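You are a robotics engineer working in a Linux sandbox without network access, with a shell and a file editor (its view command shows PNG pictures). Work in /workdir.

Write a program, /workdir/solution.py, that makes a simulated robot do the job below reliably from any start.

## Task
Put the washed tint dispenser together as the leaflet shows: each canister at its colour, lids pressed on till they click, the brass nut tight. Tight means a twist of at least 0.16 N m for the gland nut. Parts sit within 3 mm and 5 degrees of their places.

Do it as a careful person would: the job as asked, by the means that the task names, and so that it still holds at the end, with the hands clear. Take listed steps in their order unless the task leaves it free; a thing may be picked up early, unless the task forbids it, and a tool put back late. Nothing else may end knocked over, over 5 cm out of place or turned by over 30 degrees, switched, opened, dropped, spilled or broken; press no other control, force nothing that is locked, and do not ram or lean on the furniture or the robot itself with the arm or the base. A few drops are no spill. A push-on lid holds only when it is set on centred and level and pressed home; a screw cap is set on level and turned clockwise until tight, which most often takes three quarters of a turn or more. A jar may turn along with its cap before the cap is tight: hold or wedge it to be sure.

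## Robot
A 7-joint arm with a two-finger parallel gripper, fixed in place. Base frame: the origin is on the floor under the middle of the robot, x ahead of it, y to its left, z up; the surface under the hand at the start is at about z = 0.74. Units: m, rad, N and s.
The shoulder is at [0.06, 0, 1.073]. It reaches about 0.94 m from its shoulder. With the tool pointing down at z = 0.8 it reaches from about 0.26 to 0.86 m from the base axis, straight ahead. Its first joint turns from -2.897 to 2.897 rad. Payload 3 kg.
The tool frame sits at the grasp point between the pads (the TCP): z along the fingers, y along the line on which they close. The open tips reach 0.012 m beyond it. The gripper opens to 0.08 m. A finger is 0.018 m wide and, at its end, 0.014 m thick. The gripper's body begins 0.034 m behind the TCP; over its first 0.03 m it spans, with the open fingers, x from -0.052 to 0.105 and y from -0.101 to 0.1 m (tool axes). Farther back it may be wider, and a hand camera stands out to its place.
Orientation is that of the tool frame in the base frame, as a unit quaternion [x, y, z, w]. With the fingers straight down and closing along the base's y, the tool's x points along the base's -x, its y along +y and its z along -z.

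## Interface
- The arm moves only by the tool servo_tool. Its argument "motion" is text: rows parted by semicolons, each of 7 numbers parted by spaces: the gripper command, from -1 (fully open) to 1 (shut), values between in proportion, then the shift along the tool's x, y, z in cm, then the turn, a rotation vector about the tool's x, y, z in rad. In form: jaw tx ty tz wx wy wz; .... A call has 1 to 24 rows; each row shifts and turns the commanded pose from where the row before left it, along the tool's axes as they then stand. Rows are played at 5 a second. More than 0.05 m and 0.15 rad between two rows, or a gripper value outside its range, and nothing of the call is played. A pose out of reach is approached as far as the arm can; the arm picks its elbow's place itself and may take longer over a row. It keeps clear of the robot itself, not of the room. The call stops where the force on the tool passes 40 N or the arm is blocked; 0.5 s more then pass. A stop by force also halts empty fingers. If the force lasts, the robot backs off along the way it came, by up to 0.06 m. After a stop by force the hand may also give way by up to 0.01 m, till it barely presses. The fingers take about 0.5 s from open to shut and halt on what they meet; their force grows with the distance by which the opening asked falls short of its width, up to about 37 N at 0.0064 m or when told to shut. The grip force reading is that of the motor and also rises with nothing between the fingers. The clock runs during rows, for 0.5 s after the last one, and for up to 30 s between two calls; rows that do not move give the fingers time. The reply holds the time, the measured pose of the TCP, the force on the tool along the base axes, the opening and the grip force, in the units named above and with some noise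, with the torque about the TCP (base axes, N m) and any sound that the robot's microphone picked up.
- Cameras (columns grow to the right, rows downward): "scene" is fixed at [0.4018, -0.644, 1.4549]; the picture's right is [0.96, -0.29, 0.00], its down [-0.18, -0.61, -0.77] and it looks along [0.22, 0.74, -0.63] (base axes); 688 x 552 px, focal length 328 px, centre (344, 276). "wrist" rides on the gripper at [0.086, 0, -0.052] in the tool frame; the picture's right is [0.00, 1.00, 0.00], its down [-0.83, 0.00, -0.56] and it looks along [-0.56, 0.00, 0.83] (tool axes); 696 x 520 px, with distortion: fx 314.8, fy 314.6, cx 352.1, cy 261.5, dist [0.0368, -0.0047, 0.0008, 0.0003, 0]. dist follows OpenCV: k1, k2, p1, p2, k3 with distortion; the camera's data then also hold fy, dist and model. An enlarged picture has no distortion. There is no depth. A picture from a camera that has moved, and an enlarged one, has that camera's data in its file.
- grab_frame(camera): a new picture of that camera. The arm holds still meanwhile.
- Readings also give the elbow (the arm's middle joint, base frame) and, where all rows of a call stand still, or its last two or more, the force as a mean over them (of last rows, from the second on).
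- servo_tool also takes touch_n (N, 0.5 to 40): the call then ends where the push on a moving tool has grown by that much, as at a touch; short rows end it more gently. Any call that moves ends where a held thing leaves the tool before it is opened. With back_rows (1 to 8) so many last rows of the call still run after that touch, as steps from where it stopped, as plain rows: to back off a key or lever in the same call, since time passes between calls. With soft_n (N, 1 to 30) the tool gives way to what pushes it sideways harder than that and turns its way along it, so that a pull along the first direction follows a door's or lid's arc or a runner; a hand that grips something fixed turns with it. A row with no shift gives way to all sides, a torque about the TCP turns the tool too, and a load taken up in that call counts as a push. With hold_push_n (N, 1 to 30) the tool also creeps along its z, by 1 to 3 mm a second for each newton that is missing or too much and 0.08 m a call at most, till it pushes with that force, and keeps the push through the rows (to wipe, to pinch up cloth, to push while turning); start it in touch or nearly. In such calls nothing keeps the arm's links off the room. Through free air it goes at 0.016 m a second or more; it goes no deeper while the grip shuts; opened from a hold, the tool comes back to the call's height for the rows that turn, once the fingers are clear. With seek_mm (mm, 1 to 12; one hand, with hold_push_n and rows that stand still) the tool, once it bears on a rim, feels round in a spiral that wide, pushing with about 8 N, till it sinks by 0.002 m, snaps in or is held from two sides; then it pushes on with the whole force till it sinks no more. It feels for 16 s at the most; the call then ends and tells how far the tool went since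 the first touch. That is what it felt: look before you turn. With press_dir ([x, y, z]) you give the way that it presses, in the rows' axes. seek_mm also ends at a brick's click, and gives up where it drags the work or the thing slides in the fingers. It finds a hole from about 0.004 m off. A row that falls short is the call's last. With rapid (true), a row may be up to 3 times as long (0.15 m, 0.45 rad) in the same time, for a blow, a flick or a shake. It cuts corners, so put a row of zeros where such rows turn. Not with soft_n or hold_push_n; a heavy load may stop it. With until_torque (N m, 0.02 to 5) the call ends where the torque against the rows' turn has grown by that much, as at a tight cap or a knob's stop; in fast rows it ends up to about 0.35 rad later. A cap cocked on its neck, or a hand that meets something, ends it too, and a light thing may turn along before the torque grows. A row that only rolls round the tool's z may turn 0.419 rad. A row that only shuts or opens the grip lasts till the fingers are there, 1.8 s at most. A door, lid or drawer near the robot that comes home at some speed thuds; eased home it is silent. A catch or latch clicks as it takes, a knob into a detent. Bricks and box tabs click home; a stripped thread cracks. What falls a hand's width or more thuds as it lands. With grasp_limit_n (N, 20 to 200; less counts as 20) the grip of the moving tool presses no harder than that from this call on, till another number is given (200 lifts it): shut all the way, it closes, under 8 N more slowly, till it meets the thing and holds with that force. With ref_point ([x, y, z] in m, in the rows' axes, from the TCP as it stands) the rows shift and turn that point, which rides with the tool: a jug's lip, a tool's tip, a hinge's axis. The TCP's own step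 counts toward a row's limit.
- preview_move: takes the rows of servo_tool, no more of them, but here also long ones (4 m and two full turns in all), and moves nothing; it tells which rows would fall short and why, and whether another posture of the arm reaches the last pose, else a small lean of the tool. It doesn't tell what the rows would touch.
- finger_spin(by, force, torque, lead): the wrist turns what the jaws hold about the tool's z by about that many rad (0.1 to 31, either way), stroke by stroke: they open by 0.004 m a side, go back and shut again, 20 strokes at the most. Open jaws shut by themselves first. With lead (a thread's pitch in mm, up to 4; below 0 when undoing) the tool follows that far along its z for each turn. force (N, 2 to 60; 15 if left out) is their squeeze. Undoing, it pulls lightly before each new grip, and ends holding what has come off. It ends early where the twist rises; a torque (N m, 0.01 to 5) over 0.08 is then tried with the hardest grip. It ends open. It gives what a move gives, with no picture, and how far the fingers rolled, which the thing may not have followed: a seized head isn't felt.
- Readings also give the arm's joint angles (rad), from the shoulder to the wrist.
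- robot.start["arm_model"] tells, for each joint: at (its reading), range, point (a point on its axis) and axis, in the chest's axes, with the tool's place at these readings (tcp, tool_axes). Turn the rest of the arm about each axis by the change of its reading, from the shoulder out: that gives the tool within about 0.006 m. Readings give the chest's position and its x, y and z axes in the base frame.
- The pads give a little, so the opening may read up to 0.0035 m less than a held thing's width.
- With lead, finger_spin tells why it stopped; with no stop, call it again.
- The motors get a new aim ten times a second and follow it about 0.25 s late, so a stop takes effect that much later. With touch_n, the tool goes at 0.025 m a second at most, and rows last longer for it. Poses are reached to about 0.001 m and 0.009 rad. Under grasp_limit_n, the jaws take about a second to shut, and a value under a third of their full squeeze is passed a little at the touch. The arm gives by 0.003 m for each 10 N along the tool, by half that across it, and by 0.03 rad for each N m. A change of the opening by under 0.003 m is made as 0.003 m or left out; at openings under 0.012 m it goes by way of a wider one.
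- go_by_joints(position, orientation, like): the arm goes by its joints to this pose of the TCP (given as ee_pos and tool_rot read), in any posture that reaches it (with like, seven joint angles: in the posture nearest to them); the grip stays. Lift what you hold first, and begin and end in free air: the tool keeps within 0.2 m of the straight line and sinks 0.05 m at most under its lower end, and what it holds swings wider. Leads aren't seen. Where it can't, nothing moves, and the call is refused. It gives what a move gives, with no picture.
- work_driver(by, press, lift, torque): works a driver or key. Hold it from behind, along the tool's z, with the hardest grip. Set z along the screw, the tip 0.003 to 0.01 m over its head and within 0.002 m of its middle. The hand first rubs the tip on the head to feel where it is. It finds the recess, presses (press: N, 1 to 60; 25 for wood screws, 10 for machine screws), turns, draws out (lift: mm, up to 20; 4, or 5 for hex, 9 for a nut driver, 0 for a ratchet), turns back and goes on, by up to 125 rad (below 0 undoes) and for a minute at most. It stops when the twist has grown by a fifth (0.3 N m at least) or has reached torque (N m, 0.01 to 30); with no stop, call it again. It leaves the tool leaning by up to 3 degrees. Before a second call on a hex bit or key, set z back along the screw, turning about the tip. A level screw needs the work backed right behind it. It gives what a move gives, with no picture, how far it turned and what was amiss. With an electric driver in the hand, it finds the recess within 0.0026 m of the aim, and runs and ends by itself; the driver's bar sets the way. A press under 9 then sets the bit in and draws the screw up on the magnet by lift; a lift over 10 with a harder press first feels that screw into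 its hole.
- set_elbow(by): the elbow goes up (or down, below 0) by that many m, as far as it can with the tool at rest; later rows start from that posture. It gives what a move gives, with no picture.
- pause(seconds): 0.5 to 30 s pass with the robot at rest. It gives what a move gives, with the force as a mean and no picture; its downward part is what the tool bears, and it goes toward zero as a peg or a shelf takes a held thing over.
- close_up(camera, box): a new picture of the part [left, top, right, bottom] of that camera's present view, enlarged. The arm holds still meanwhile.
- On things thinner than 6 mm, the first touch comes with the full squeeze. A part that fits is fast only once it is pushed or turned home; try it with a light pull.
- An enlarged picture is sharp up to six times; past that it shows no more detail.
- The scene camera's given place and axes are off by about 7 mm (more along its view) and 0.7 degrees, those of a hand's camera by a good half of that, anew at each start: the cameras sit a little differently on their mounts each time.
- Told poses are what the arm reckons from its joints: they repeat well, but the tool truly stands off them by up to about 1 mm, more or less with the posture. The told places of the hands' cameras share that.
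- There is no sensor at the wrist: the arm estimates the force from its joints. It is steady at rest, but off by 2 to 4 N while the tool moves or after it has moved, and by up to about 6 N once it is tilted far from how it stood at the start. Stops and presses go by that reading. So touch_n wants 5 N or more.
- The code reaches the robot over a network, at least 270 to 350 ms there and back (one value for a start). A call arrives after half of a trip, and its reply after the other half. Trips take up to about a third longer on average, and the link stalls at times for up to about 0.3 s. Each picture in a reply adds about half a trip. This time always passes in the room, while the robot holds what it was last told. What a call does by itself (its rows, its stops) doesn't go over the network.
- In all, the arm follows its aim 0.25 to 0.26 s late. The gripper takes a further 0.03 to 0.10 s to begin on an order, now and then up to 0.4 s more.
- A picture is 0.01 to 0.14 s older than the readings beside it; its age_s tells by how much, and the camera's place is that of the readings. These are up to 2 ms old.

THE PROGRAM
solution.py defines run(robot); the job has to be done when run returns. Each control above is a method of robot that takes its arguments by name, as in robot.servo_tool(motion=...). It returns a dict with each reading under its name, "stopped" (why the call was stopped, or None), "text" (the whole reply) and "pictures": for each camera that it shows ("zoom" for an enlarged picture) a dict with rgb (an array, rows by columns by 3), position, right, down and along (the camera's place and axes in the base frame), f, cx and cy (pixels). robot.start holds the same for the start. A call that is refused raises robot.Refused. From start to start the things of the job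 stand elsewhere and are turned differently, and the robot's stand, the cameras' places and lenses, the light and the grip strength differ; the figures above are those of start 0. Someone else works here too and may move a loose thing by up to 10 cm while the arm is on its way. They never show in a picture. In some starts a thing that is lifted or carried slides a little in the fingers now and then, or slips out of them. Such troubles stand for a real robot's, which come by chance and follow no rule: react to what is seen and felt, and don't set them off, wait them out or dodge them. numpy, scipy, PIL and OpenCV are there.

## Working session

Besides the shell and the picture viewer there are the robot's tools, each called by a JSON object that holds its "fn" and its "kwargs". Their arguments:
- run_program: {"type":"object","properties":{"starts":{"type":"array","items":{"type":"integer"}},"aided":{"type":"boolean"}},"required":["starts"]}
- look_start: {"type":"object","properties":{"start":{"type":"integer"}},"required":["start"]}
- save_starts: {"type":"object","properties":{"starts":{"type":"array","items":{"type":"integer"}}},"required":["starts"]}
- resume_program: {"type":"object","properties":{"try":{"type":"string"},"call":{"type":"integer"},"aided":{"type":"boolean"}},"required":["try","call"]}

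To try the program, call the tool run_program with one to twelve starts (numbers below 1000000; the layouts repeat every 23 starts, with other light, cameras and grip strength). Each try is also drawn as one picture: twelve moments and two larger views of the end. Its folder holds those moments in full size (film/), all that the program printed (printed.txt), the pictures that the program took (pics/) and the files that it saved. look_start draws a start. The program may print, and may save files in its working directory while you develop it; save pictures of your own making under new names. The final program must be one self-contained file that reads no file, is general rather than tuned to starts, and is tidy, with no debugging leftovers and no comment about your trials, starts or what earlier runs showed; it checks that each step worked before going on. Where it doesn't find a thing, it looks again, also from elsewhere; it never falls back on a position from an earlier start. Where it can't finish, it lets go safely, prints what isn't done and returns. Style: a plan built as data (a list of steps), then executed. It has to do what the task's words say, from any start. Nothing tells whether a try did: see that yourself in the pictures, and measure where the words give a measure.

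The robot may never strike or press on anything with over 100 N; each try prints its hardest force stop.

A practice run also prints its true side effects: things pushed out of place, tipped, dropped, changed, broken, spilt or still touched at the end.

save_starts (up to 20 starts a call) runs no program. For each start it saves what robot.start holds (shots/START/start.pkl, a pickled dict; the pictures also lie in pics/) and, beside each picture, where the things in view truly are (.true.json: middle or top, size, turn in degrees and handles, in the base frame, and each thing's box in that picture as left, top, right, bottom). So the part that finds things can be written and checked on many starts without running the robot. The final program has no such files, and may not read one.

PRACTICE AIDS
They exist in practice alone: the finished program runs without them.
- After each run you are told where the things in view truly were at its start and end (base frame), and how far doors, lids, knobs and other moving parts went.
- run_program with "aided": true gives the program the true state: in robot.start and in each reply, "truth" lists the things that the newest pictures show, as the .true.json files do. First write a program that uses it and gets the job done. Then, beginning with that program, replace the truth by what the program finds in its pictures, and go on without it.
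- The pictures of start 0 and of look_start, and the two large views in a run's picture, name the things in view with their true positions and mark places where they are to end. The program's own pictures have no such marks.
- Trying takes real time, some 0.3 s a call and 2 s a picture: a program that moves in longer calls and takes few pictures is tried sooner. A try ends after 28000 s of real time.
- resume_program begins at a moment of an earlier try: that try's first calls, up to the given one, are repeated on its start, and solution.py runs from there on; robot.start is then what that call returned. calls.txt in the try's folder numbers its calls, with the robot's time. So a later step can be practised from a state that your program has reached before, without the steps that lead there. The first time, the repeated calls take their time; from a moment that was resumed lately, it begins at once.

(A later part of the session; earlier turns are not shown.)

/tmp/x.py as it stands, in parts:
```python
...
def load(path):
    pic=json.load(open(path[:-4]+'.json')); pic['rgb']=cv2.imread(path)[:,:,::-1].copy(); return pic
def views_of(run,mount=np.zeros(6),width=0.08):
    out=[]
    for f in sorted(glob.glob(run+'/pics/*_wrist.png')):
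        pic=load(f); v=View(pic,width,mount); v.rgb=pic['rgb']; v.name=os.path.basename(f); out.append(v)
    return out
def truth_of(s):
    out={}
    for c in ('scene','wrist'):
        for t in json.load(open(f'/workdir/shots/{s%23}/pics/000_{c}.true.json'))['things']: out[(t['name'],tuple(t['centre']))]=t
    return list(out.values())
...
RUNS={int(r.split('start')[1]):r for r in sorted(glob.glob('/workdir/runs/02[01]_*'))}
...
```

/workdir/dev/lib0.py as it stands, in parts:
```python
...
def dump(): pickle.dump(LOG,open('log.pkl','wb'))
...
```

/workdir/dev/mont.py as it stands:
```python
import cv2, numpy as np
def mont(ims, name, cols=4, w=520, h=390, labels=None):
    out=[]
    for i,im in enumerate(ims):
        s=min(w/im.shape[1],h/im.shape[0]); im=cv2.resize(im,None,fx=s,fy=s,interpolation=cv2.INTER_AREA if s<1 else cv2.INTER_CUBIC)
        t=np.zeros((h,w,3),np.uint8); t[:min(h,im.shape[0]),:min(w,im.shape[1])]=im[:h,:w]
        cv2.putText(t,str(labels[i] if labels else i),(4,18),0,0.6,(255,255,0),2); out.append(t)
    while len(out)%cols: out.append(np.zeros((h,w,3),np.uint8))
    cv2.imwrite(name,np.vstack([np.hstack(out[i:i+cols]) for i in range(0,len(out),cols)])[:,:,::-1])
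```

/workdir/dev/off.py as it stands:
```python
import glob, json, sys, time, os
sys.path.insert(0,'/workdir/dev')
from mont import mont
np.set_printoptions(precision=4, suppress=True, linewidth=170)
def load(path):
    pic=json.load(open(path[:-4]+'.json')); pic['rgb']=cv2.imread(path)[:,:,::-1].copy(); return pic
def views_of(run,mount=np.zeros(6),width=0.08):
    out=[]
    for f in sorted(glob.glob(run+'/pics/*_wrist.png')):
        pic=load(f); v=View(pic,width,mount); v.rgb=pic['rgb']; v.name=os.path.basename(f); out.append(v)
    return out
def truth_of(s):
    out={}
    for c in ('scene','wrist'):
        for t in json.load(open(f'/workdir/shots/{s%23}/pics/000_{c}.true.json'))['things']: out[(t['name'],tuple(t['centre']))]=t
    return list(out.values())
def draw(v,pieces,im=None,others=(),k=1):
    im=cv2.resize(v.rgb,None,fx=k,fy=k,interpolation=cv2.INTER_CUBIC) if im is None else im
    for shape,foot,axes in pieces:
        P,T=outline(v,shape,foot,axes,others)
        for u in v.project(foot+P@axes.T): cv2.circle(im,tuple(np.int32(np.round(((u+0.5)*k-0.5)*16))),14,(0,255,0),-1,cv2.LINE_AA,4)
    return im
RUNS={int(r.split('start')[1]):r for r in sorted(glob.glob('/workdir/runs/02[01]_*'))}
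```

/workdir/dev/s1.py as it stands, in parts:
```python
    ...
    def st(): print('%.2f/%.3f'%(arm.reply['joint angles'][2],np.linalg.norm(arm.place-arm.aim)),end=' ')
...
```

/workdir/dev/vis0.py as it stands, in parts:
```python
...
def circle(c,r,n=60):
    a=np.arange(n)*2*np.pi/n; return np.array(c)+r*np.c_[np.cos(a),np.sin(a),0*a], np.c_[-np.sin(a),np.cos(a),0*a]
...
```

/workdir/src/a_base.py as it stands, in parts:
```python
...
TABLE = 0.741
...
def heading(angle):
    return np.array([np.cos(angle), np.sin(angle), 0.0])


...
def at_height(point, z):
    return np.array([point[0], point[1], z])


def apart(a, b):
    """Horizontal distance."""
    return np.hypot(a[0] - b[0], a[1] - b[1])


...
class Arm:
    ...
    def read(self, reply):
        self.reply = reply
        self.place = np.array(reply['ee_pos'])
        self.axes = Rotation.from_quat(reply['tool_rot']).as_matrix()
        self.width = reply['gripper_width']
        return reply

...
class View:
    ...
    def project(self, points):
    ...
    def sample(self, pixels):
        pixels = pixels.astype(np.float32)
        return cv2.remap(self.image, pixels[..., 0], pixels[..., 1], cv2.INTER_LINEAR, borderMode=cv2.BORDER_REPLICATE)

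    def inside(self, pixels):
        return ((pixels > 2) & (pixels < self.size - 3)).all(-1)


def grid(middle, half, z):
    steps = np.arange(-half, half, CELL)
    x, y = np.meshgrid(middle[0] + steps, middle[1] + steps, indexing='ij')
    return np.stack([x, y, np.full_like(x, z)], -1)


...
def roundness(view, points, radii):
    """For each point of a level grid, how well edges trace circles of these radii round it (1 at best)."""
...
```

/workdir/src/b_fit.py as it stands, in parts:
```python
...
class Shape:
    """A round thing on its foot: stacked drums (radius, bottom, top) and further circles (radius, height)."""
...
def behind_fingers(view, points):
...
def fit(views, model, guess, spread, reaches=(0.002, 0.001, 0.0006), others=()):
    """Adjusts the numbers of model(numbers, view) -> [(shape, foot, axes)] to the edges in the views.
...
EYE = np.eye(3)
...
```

View /workdir/pics/c.png

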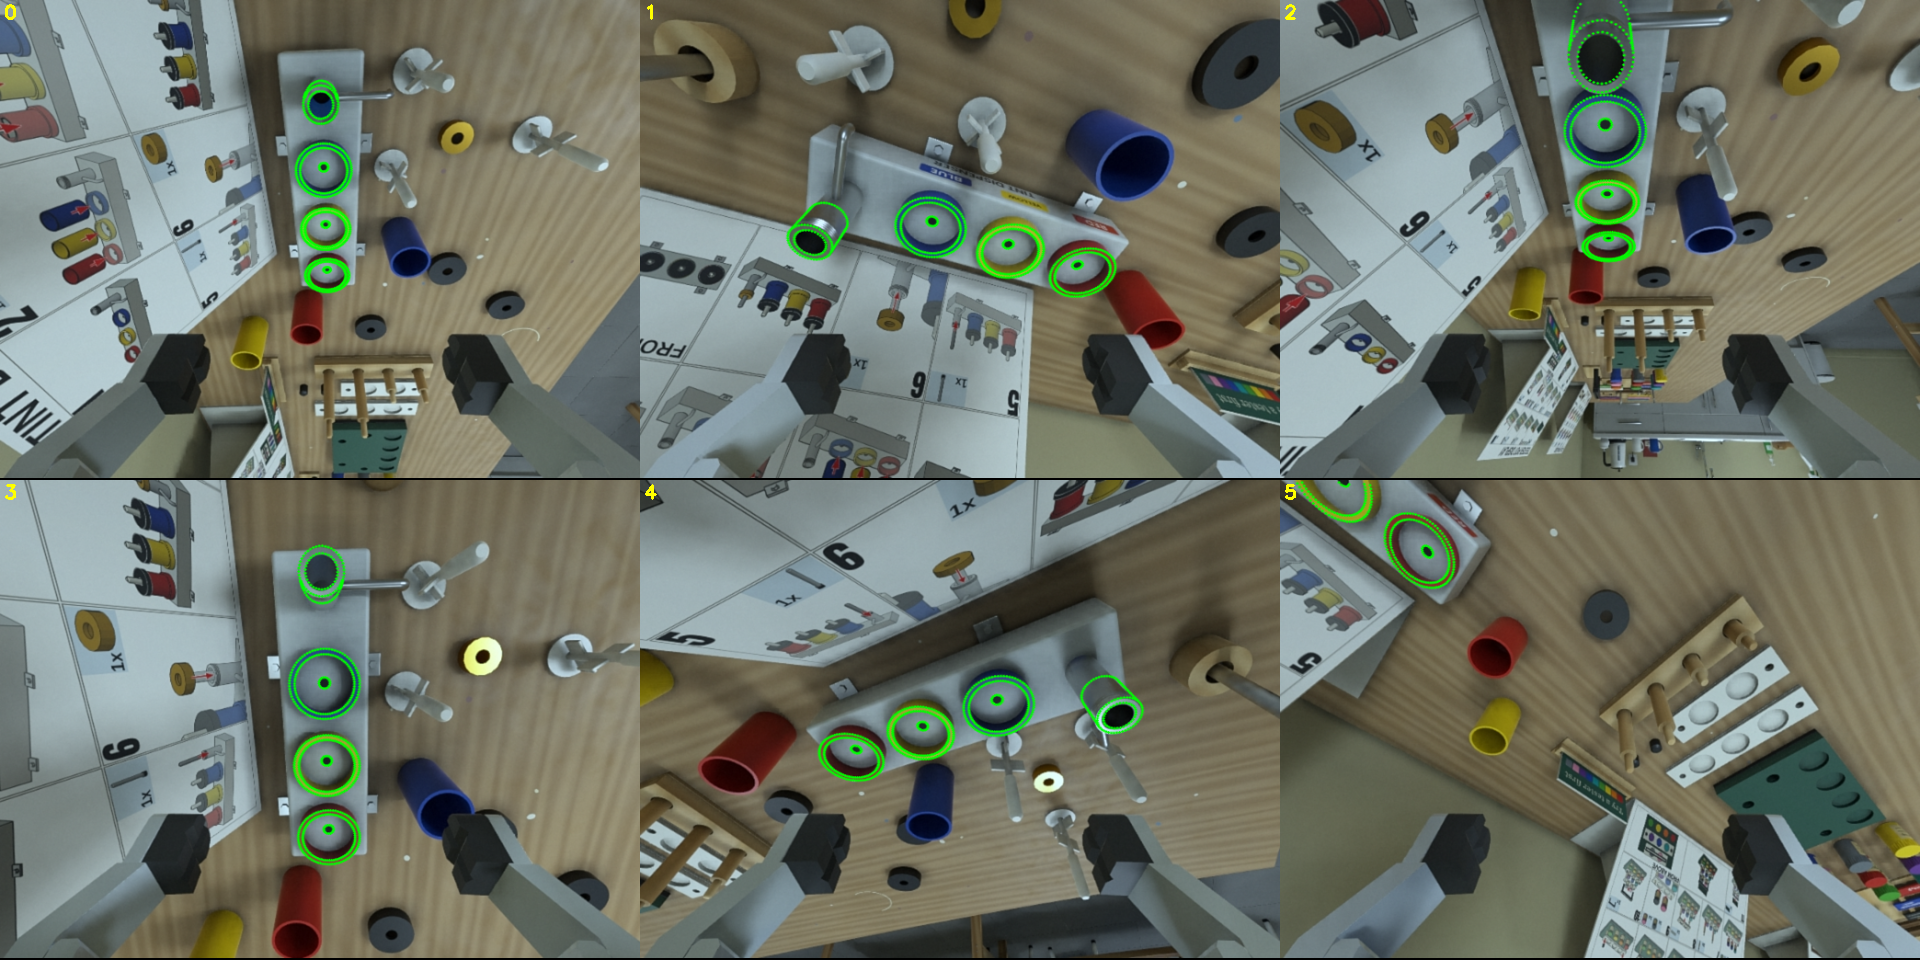

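```bash
cd /workdir && cat > dev/t3.py <<'EOF'
import pickle
CAL=pickle.load(open('dev/cal.pkl','rb'))
K={'canister':(Shape(((0.025,0,0.075),),((0.022,0.075),)),0.075,(0.025,0.022),0.0235),
'paddle':(Shape(((0.021,0,0.003),(0.004,0.003,0.06),(0.0061,0.060,0.104)),((0.0038,0.108),)),0.003,(0.021,),0.015),
'lid':(Shape(((0.0285,0,0.013),),((0.0077,0.013),)),0.013,(0.0285,0.0077),0.018),
'nut':(Shape(((0.0178,0,0.014),),((0.007,0.014),)),0.014,(0.0178,0.007),0.0125),
'plunger':(Shape(((0.024,0,0.030),(0.006,0.030,0.113)),((0.0106,0.030),)),0.030,(0.024,0.0106),0.017)}
rows=[]
for s,r in sorted(RUNS.items()):
    x=CAL[s]; V=views_of(r,x[4:]); T=truth_of(s); t=time.time()
    for vi,v in enumerate(V):
        if vi<6 or vi%2: continue
        mid=v.eye+0.1*heading(np.arctan2(v.axes[1,2],v.axes[0,2]))
        for k,(shape,z,radii,rc) in K.items():
            G=grid(mid,0.3,TABLE+z); sc,flat=roundness(v,G,radii); ins=v.inside(v.project(G))
            tone=np.log(flat); ref=np.median(tone[ins],0)
            pk=np.argwhere((sc==cv2.dilate(sc,np.ones((15,15))))&(sc>0.3))
            for c in map(tuple,pk):
                p=at_height(G[c],TABLE)
                if np.linalg.norm(p-v.eye)>0.55: continue
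                a=np.linspace(0,2*np.pi,24); ring=G[c]+rc*np.c_[np.cos(a),np.sin(a),0*a]
                col=np.median(np.log(v.sample(v.project(ring)[None]))[0],0)-ref
                n,sh=fit([v],lambda n,view:[(shape,np.r_[n,TABLE],EYE)],p[:2],[0.003]*2)
                tr=[t for t in T if k in t['name'] and 'holder' not in t['name'] and (k!='canister' or 'tint' in t['name']) and apart(t['centre'],n)<0.005]
                rows.append((s,vi,k,tr[0]['name'] if tr else '',sc[c],sh,col,apart(tr[0]['centre'],n) if tr else 0,n))
    print(s,time.time()-t)
pickle.dump(rows,open('dev/rows.pkl','wb'))
EOF
cat src/a_base.py src/b_fit.py dev/off.py dev/t3.py > /tmp/x.py && python /tmp/x.py && cat > dev/t3b.py <<'EOF'
import pickle,numpy as np
np.set_printoptions(precision=2, suppress=True, linewidth=170)
rows=pickle.load(open('dev/rows.pkl','rb'))
for nm in sorted({r[3] for r in rows}-{''}):
    R=[r for r in rows if r[3]==nm]; q=[0,5,50,95,100]
    col=np.array([r[6] for r in R])
    print(nm,len(R),'sc',np.percentile([r[4] for r in R],q),'sh',np.percentile([r[5] for r in R],q),'err',np.percentile([r[7]*1000 for r in R],q))
    print('     lum',np.percentile(col.mean(1),q),'r-g',np.percentile(col[:,0]-col[:,1],q),'b-g',np.percentile(col[:,2]-col[:,1],q))
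for k in ('canister','paddle','lid','nut','plunger'):
    R=sorted([r for r in rows if r[2]==k and not r[3]],key=lambda r:-r[5]); print(k,len(R))
    for r in R[:7]: print('   ',r[0],r[1],'%.2f %.2f'%r[4:6],np.array([r[6].mean(),r[6][0]-r[6][1],r[6][2]-r[6][1]]),r[8])
EOF
python dev/t3b.py
```

```text
2 4.455127716064453
3 4.119722843170166
5 4.410310506820679
6 3.9404377937316895
8 4.263657093048096
10 4.194030523300171
13 4.132887840270996
15 4.316047430038452
16 3.678525924682617
17 4.202331066131592
blue tint canister 39 sc [0.86 0.91 0.95 0.97 0.97] sh [0.34 0.42 0.6  0.86 0.88] err [0.15 0.3  0.92 2.03 2.19]
     lum [-0.25 -0.22 -0.12 -0.04 -0.03] r-g [-0.22 -0.2  -0.15 -0.1  -0.09] b-g [0.24 0.29 0.36 0.43 0.43]
canister lid 101 sc [0.39 0.72 0.89 0.93 0.94] sh [0.65 0.79 0.93 0.97 0.99] err [0.04 0.22 0.83 2.41 2.94]
     lum [-0.47 -0.38 -0.27 -0.21 -0.18] r-g [-0.11 -0.1  -0.09 -0.08 -0.07] b-g [0.12 0.13 0.14 0.15 0.16]
gland nut 43 sc [0.59 0.83 0.94 0.97 0.98] sh [0.61 0.69 0.83 0.96 1.  ] err [0.15 0.2  0.79 2.17 2.51]
     lum [-0.42 -0.34 -0.17  0.15  0.17] r-g [-0.01  0.01  0.04  0.06  0.06] b-g [-0.46 -0.45 -0.41 -0.35 -0.33]
pump plunger 33 sc [0.36 0.45 0.7  0.77 0.82] sh [0.65 0.69 0.8  0.89 0.9 ] err [0.2  0.31 1.16 1.83 2.  ]
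     lum [-0.02  0.    0.09  0.14  0.16] r-g [-0.01 -0.01  0.    0.02  0.02] b-g [-0.06 -0.06 -0.03 -0.02 -0.01]
red tint canister 33 sc [0.62 0.77 0.94 0.95 0.95] sh [0.34 0.39 0.55 0.87 0.93] err [0.32 0.39 0.82 2.34 3.12]
     lum [-0.28 -0.27 -0.19 -0.05 -0.01] r-g [0.21 0.25 0.34 0.41 0.44] b-g [-0.14  0.    0.05  0.11  0.12]
stirring paddle 96 sc [0.32 0.44 0.73 0.84 0.88] sh [0.28 0.52 0.65 0.8  0.95] err [0.15 0.37 0.99 1.82 2.61]
     lum [-0.01  0.12  0.19  0.25  0.28] r-g [-0.1  -0.09 -0.08 -0.07 -0.05] b-g [0.01 0.1  0.12 0.14 0.14]
yellow tint canister 28 sc [0.9  0.91 0.94 0.97 0.97] sh [0.39 0.46 0.7  0.88 0.95] err [0.06 0.2  0.83 1.6  1.78]
     lum [-0.05 -0.04  0.02  0.08  0.13] r-g [-0.03 -0.03 -0.01 -0.   -0.  ] b-g [-0.53 -0.5  -0.4  -0.31 -0.26]
canister 1268
    13 8 0.37 0.46 [-0.01 -0.05  0.08] [0.95 0.07]
    2 6 0.43 0.45 [-0.04  0.03 -0.01] [0.36 0.76]
    3 10 0.32 0.44 [-0.07 -0.07  0.07] [0.73 0.61]
    6 10 0.31 0.43 [-0.   -0.08  0.11] [ 0.82 -0.08]
    3 10 0.74 0.43 [-0.26 -0.04  0.08] [0.51 0.39]
    15 6 0.76 0.43 [-0.2  -0.05  0.1 ] [0.54 0.11]
    13 12 0.90 0.42 [-0.1  -0.01 -0.36] [ 0.57 -0.01]
paddle 1664
    6 12 0.33 0.57 [-0.25  0.02 -0.11] [ 0.48 -0.22]
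    13 6 0.80 0.44 [-0.42 -0.12  0.27] [0.76 0.07]
    3 8 0.44 0.41 [-0.13 -0.08  0.11] [0.67 0.73]
    3 14 0.38 0.39 [-0.1   0.03 -0.06] [0.68 0.3 ]
    17 6 0.31 0.39 [ 0.09 -0.08  0.13] [ 0.56 -0.14]
    15 14 0.32 0.38 [-0.19  0.04 -0.07] [ 0.69 -0.43]
    8 10 0.44 0.38 [-0.07 -0.08  0.12] [0.81 0.58]
lid 842
    2 8 0.49 0.58 [-0.73 -0.43  0.53] [0.43 0.54]
    17 6 0.50 0.51 [-0.52  0.02 -0.96] [ 0.84 -0.21]
    13 6 0.48 0.51 [-0.86  0.7   0.02] [ 0.83 -0.06]
    10 8 0.49 0.50 [-0.76 -0.37  0.52] [0.4  0.61]
    2 8 0.47 0.50 [-0.84  0.74  0.05] [0.41 0.78]
    3 8 0.52 0.50 [-0.75 -0.22  0.58] [0.49 0.52]
    15 6 0.49 0.49 [-0.55  0.02 -0.85] [0.74 0.01]
nut 1327
    6 12 0.61 0.59 [-0.23 -0.07  0.05] [ 0.79 -0.26]
    6 16 0.35 0.58 [-0.11  0.08  0.12] [ 0.69 -0.03]
    15 14 0.33 0.57 [-0.03 -0.11  0.25] [ 0.69 -0.24]
    10 12 0.65 0.55 [-0.11 -0.07  0.08] [0.7  0.49]
    15 14 0.42 0.53 [-0.04 -0.11  0.28] [ 0.69 -0.23]
    15 10 0.31 0.53 [ 0.24 -0.08  0.12] [ 0.87 -0.06]
    15 8 0.37 0.52 [ 0.25 -0.09  0.12] [ 0.88 -0.06]
plunger 1064
    13 12 0.34 0.40 [ 0.1  -0.08  0.13] [0.44 0.01]
    16 6 0.45 0.37 [-0.84  0.72  0.07] [0.76 0.43]
    15 10 0.41 0.37 [-0.05 -0.06  0.05] [ 0.77 -0.36]
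    15 8 0.48 0.37 [-0.75 -0.41  0.54] [0.62 0.01]
    3 6 0.36 0.37 [ 0.13 -0.01 -0.02] [0.27 0.63]
    16 8 0.42 0.37 [-0.84  0.72  0.07] [0.76 0.45]
    8 10 0.44 0.37 [-0.29 -0.09  0.15] [0.6  0.31]
```

```bash
cd /workdir && cat > src/c_stereo.py <<'EOF'


# ---------------------------------------------------------------- whatever else stands on the table

def raised_points(view, neighbours):
    """Points over the table, from the height at which each patch of a view best matches the neighbouring views."""
    pixels = np.stack(np.meshgrid(*(np.arange(3, size - 3, 2.0) for size in view.size)), -1)
    matrix = np.array([[view.focal[0], 0, view.centre[0]], [0, view.focal[1], view.centre[1]], [0, 0, 1]])
    flat = cv2.undistortPoints(pixels.reshape(-1, 1, 2), matrix, np.array(view.distortion)).reshape(pixels.shape)
    rays = np.dstack([flat, np.ones(flat.shape[:2])]) @ view.axes.T
    drops = (rays / np.maximum(-rays[..., 2:], 0.05)).astype(np.float32)
    fingers = behind_fingers(view, view.eye + rays.reshape(-1, 3)).reshape(rays.shape[:2])
    blind = cv2.resize(fingers.astype(np.uint8), view.size, interpolation=cv2.INTER_NEAREST).astype(bool)
    own, heights, costs = view.sample(pixels), np.arange(TABLE, 1.02, 0.005), []
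    for z in heights:
        matches = []
        for other in neighbours:
            there = other.project(view.eye + drops * (view.eye[2] - z))
            column, row = there.astype(int).clip(0, view.size - 1).transpose(2, 0, 1)
            difference = abs(other.sample(there) - own).sum(2).clip(0, 2)
            matches.append(cv2.blur(np.where(other.inside(there) & ~blind[row, column], difference, 2), (5, 5)))
        costs.append(np.sort(matches, 0)[:2].mean(0))
    costs = np.array(costs)
    best, least = costs.argmin(0), costs.min(0)
    rival = np.where(abs(np.arange(len(heights))[:, None, None] - best) > 4, costs, 9).min(0)
    sure = (least < 0.8) & (rival > 1.25 * least + 0.03) & ~fingers & (rays[..., 2] < -0.45) & (heights[best] > TABLE + 0.03)
    return view.eye + drops[sure] * (view.eye[2] - heights[best[sure], None])
EOF
cat > dev/t4.py <<'EOF'
import pickle
from scipy.spatial import cKDTree
CAL=pickle.load(open('dev/cal.pkl','rb'))
ims=[]
for s in (2,3,13,16,6,10):
    r=RUNS[s]; x=CAL[s]; V=views_of(r,x[4:])[6:]; t=time.time(); C=[]
    for v in V[:8]:
        nb=sorted([o for o in V if np.linalg.norm(o.eye-v.eye)>0.03],key=lambda o:np.linalg.norm(o.eye-v.eye))[:4]
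        C.append(raised_points(v,nb))
    trees=[cKDTree(c) for c in C]; P=np.vstack(C)
    votes=sum(np.isfinite(tr.query(P,k=2,distance_upper_bound=0.006)[0][:,1]) for tr in trees)
    P=P[votes>=2]
    print(s,time.time()-t,len(P),len(votes))
    pickle.dump(P,open(f'dev/cloud{s}.pkl','wb'))
    u,w=heading(x[3]),heading(x[3]+np.pi/2); im=np.zeros((400,640,3),np.uint8)
    f=lambda p:(int(300+((p-x[:3])@u)*600),int(230+((p-x[:3])@w)*600))
    for p in P[np.argsort(P[:,2])]: cv2.circle(im,f(p),1,tuple(map(int,cv2.applyColorMap(np.uint8([[np.clip((p[2]-0.76)/0.2*255,0,255)]]),cv2.COLORMAP_JET)[0,0,::-1])),-1)
    for t in truth_of(s): cv2.circle(im,f(np.array(t['centre'])),int(min(t['size'][:2])*300),(255,255,255),1)
    ims.append(im)
mont(ims,'pics/st.png',3,640,400)
EOF
cat src/a_base.py src/b_fit.py src/c_stereo.py dev/off.py dev/t4.py > /tmp/x.py && python /tmp/x.py
```

```text
2 15.955460548400879 32818 50704
3 18.99455714225769 29684 41730
13 18.751535177230835 31014 55391
16 17.91331672668457 28477 47967
6 17.57940125465393 29978 51309
10 17.86773681640625 34885 52613
```

View /workdir/pics/st.png

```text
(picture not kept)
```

```bash
cd /workdir && ls src dev && cat > src/c_stereo.py <<'EOF'


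# ---------------------------------------------------------------- whatever else stands on the table

def fine_detail(view):
    """The view's fine contrast, evened out and free of distortion, with a fourth layer that tells where it is valid."""
    detail = view.image - cv2.GaussianBlur(view.image, (0, 0), 4)
    detail /= np.sqrt(cv2.GaussianBlur((detail ** 2).sum(2), (0, 0), 4) + 0.12 ** 2)[..., None]
    lens = np.array([[view.focal[0], 0, view.centre[0]], [0, view.focal[1], view.centre[1]], [0, 0, 1]])
    rays = np.dstack([*np.meshgrid(*map(np.arange, view.size)), np.ones(view.size[::-1])]) @ np.linalg.inv(lens).T
    far = view.eye + rays @ view.axes.T
    pixels = view.project(far).astype(np.float32)
    valid = view.inside(pixels) & ~behind_fingers(view, far.reshape(-1, 3)).reshape(far.shape[:2]) & (far[..., 2] < view.eye[2] - 0.35)
    layers = np.dstack([cv2.remap(detail, pixels, None, cv2.INTER_LINEAR), np.ones_like(pixels[..., 0])])
    return layers * valid[..., None], lens @ view.axes.T


def relief(views, corner, cells, cell):
    """A height map from plane sweeping: the height at which the views' fine contrast agrees best."""
    details = [(view, *fine_detail(view)) for view in views]
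    heights, agreement = np.arange(TABLE, 0.96, 0.003), []
    for z in heights:
        total, power = 0, 0
        for view, layers, to_pixel in details:
            plane = to_pixel @ np.c_[[0, cell, 0], [cell, 0, 0], at_height(corner, z) - view.eye]
            flat = cv2.warpPerspective(layers, plane, cells[::-1], flags=cv2.INTER_LINEAR | cv2.WARP_INVERSE_MAP)
            total, power = total + flat, power + flat * flat
        count, power = total[..., 3], power[..., :3].sum(2)
        shared = cv2.blur((total[..., :3] ** 2).sum(2) - power, (5, 5))
        agreement.append(shared / cv2.blur((np.maximum(count, 6) - 1) * (power + 0.5), (5, 5)))
    agreement = np.array(agreement)
    return heights[agreement.argmax(0)], agreement.max(0), agreement
EOF
cat > dev/t4.py <<'EOF'
import pickle
TABLE=0.74
CAL=pickle.load(open('dev/cal.pkl','rb'))
ims=[]
for s in (2,3,13,16,6,10):
    r=RUNS[s]; x=CAL[s]; V=views_of(r,x[4:])[1:]; t=time.time()
    corner=x[:2]-0.5; H,A,_=relief(V,corner,(500,500),0.002); print(s,time.time()-t)
    pickle.dump((H,A),open(f'dev/cloud{s}.pkl','wb'))
    im=cv2.applyColorMap(np.uint8(np.clip((H-0.74)/0.22*255,0,255)),cv2.COLORMAP_JET)[:,:,::-1]*(A>0.3)[...,None]
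    im=np.ascontiguousarray(im)
    for t in truth_of(s): cv2.circle(im,tuple(np.int32((np.array(t['centre'][:2])-corner)/0.002)[::-1]),int(min(t['size'][:2])*250)+2,(255,255,255),1)
    ims.append(im)
mont(ims,'pics/st.png',3,640,640)
EOF
cat src/a_base.py src/b_fit.py src/c_stereo.py dev/off.py dev/t4.py > /tmp/x.py && python /tmp/x.py
```

```text
dev:
ba.py
cal.pkl
cloud10.pkl
cloud13.pkl
cloud16.pkl
cloud2.pkl
cloud3.pkl
cloud6.pkl
e1.py
e2.py
e3.py
e4.py
e5.py
e6.py
e7.py
e8.py
lib0.py
m1.py
m2.py
m3.py
mont.py
off.py
rows.pkl
s1.py
s2.py
s3.py
s4.py
t1.py
t2.py
t3.py
t3b.py
t4.py
vis0.py

src:
a_base.py
b_fit.py
c_stereo.py
2 7.848701000213623
3 7.767830848693848
13 7.343308925628662
16 7.61959171295166
6 7.307592153549194
10 7.2810046672821045
```

View /workdir/pics/st.png

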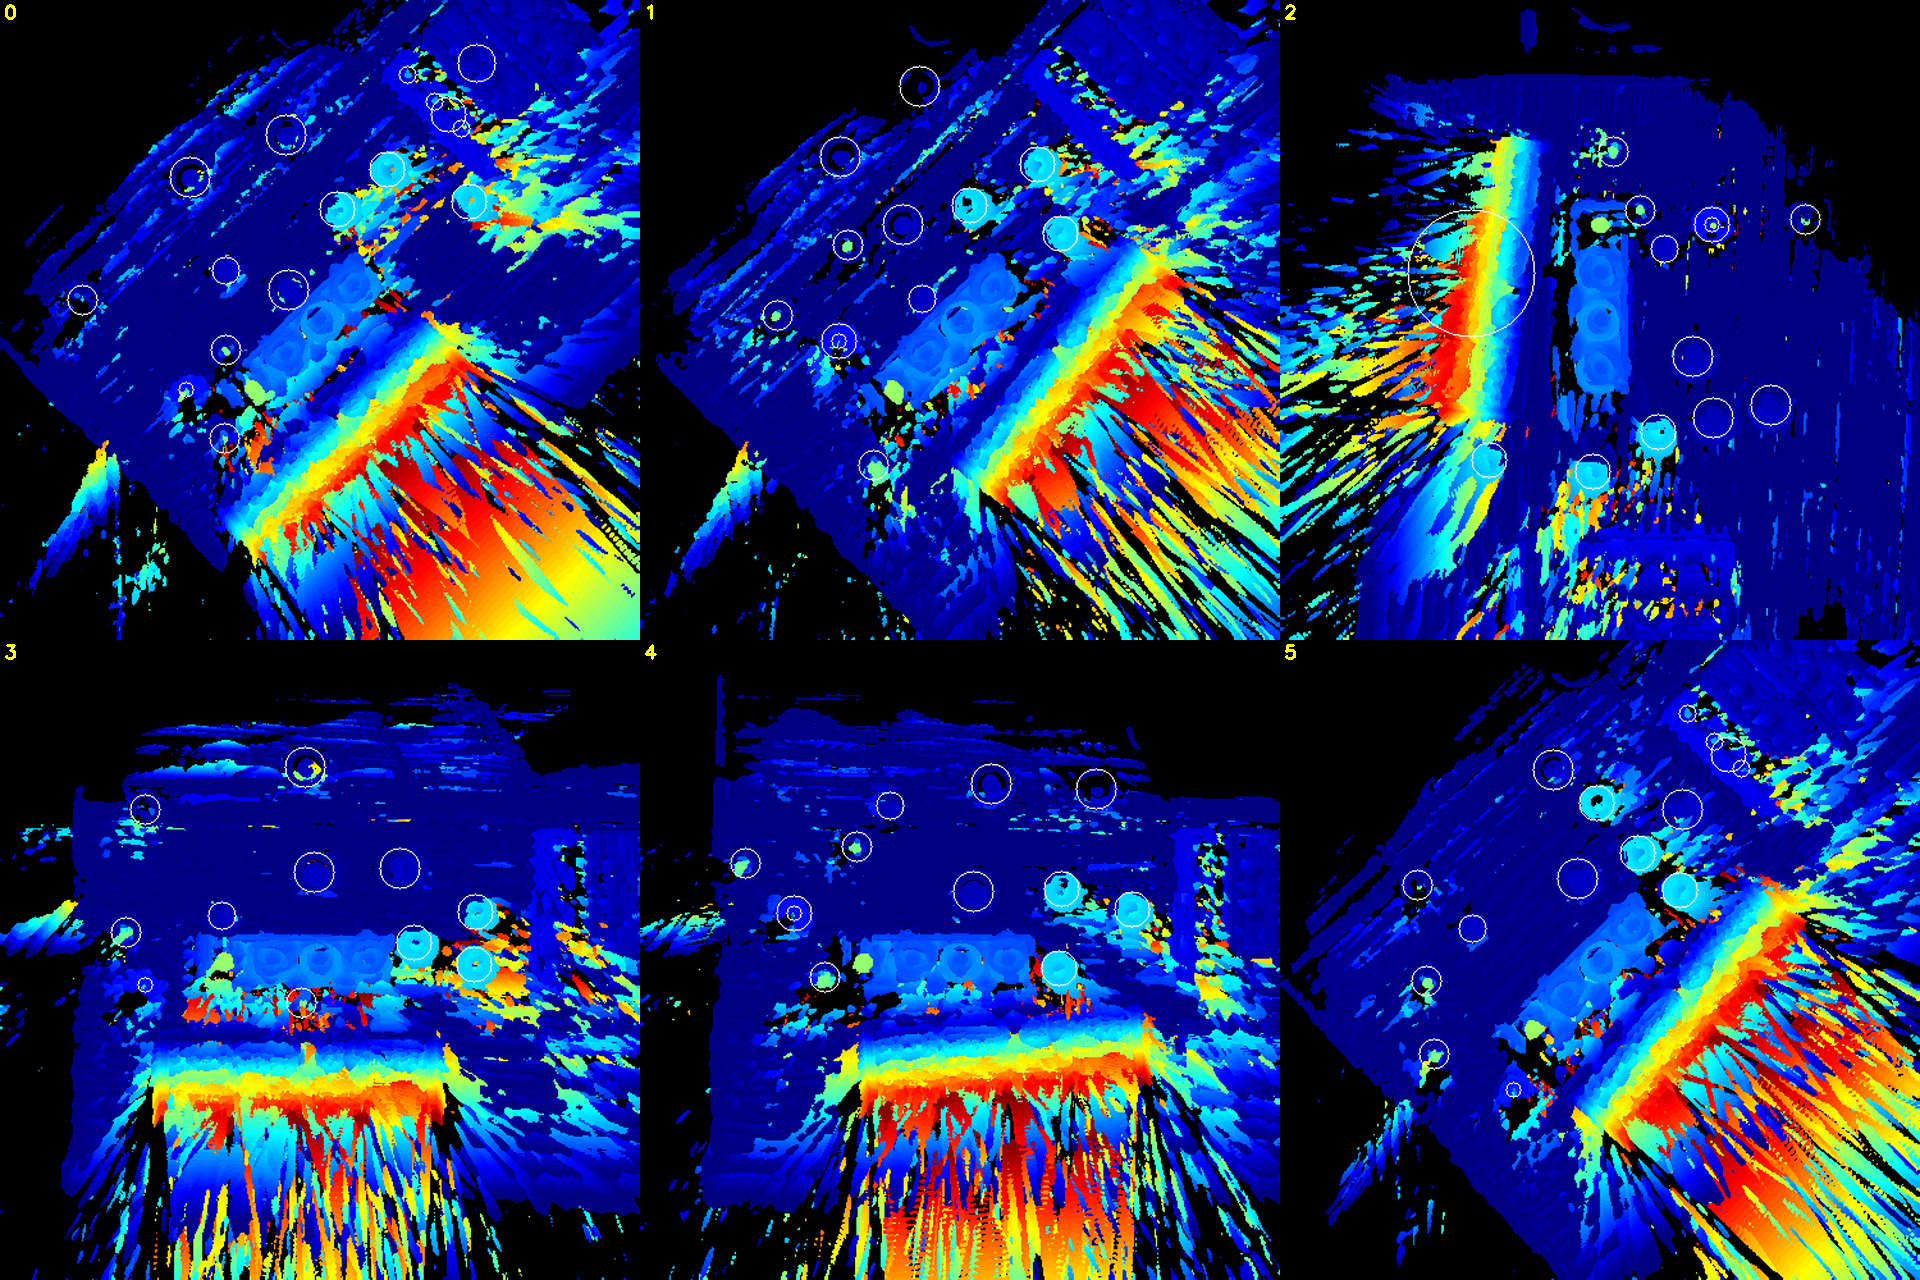

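```bash
cd /workdir && python - <<'EOF'
s=open('src/c_stereo.py').read()
i=s.index('def relief')
s=s[:i]+'''def relief(views, corner, cells, cell):
    """A height map by plane sweeping: places where the views' fine contrast agrees, and best so along their rays."""
    details = [fine_detail(view) for view in views]
    levels, agreement = np.arange(TABLE, 0.96, 0.003), []
    bests = [np.zeros(view.size[::-1] // 2, np.float32) for view in views]
    for z in levels:
        planes = [to_pixel @ np.c_[[0, cell, 0], [cell, 0, 0], at_height(corner, z) - view.eye]
                  for view, (_, to_pixel) in zip(views, details)]
        total, power = 0, 0
        for (layers, _), plane in zip(details, planes):
            flat = cv2.warpPerspective(layers, plane, (cells, cells), flags=cv2.INTER_LINEAR | cv2.WARP_INVERSE_MAP)
            total, power = total + flat, power + flat * flat
        count, power = total[..., 3], power[..., :3].sum(2)
        shared = cv2.blur((total[..., :3] ** 2).sum(2) - power, (5, 5))
        agreement.append(shared / cv2.blur((np.maximum(count, 6) - 1) * (power + 0.5), (5, 5)))
        for best, plane in zip(bests, planes):
            np.maximum(best, cv2.warpPerspective(agreement[-1], np.diag([0.5, 0.5, 1]) @ plane, best.shape[::-1]), out=best)
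    agreement = np.array(agreement)
    level, i, j = np.nonzero(agreement > 0.3)
    points, score = np.c_[corner[0] + cell * i, corner[1] + cell * j, levels[level]], agreement[level, i, j]
    wins, sights = 0, 0
    for view, (layers, to_pixel), best in zip(views, details, bests):
        rays = (points - view.eye) @ to_pixel.T
        column, row = (rays[:, :2] / np.maximum(rays[:, 2:], 1e-3)).clip(0, view.size - 1).astype(int).T
        valid = layers[row, column, 3]
        wins, sights = wins + valid * (score > WIN * best[row // 2, column // 2]), sights + valid
    heights = np.zeros((cells, cells), np.float32)
    sure = wins >= np.maximum(5, SHARE * sights)
    np.maximum.at(heights, (i[sure], j[sure]), points[sure, 2])
    return heights
WIN,SHARE=0.9,0.7
'''
open('src/c_stereo.py','w').write(s)
s=open('dev/t4.py').read()
s=s.replace("H,A,_=relief(V,corner,(500,500),0.002)","H=relief(V,corner,500,0.002); A=H")
s=s.replace("    ims.append(im)","""    u,w=heading(x[3]),heading(x[3]+np.pi/2)
    for k in range(4): cv2.circle(im,tuple(np.int32(((x[:3]+0.3685*u+(0.06*k-0.005)*w)[:2]-corner)/0.002)[::-1]),8,(255,0,255),1)
    M=np.array([[-u[1],-w[1],0],[-u[0],-w[0],0]])*0.8; M[:,2]=250-M[:,:2]@[320,260]
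    im=cv2.warpAffine(im,M,(640,440),flags=cv2.WARP_INVERSE_MAP)
    ims.append(im)""").replace("3,640,640","3,640,440")
open('dev/t4.py','w').write(s)
EOF
cat src/a_base.py src/b_fit.py src/c_stereo.py dev/off.py dev/t4.py > /tmp/x.py && python /tmp/x.py
```

```text
2 10.134355545043945
3 10.97221851348877
13 11.414870500564575
16 10.571518898010254
6 10.205194234848022
10 9.126156568527222
```

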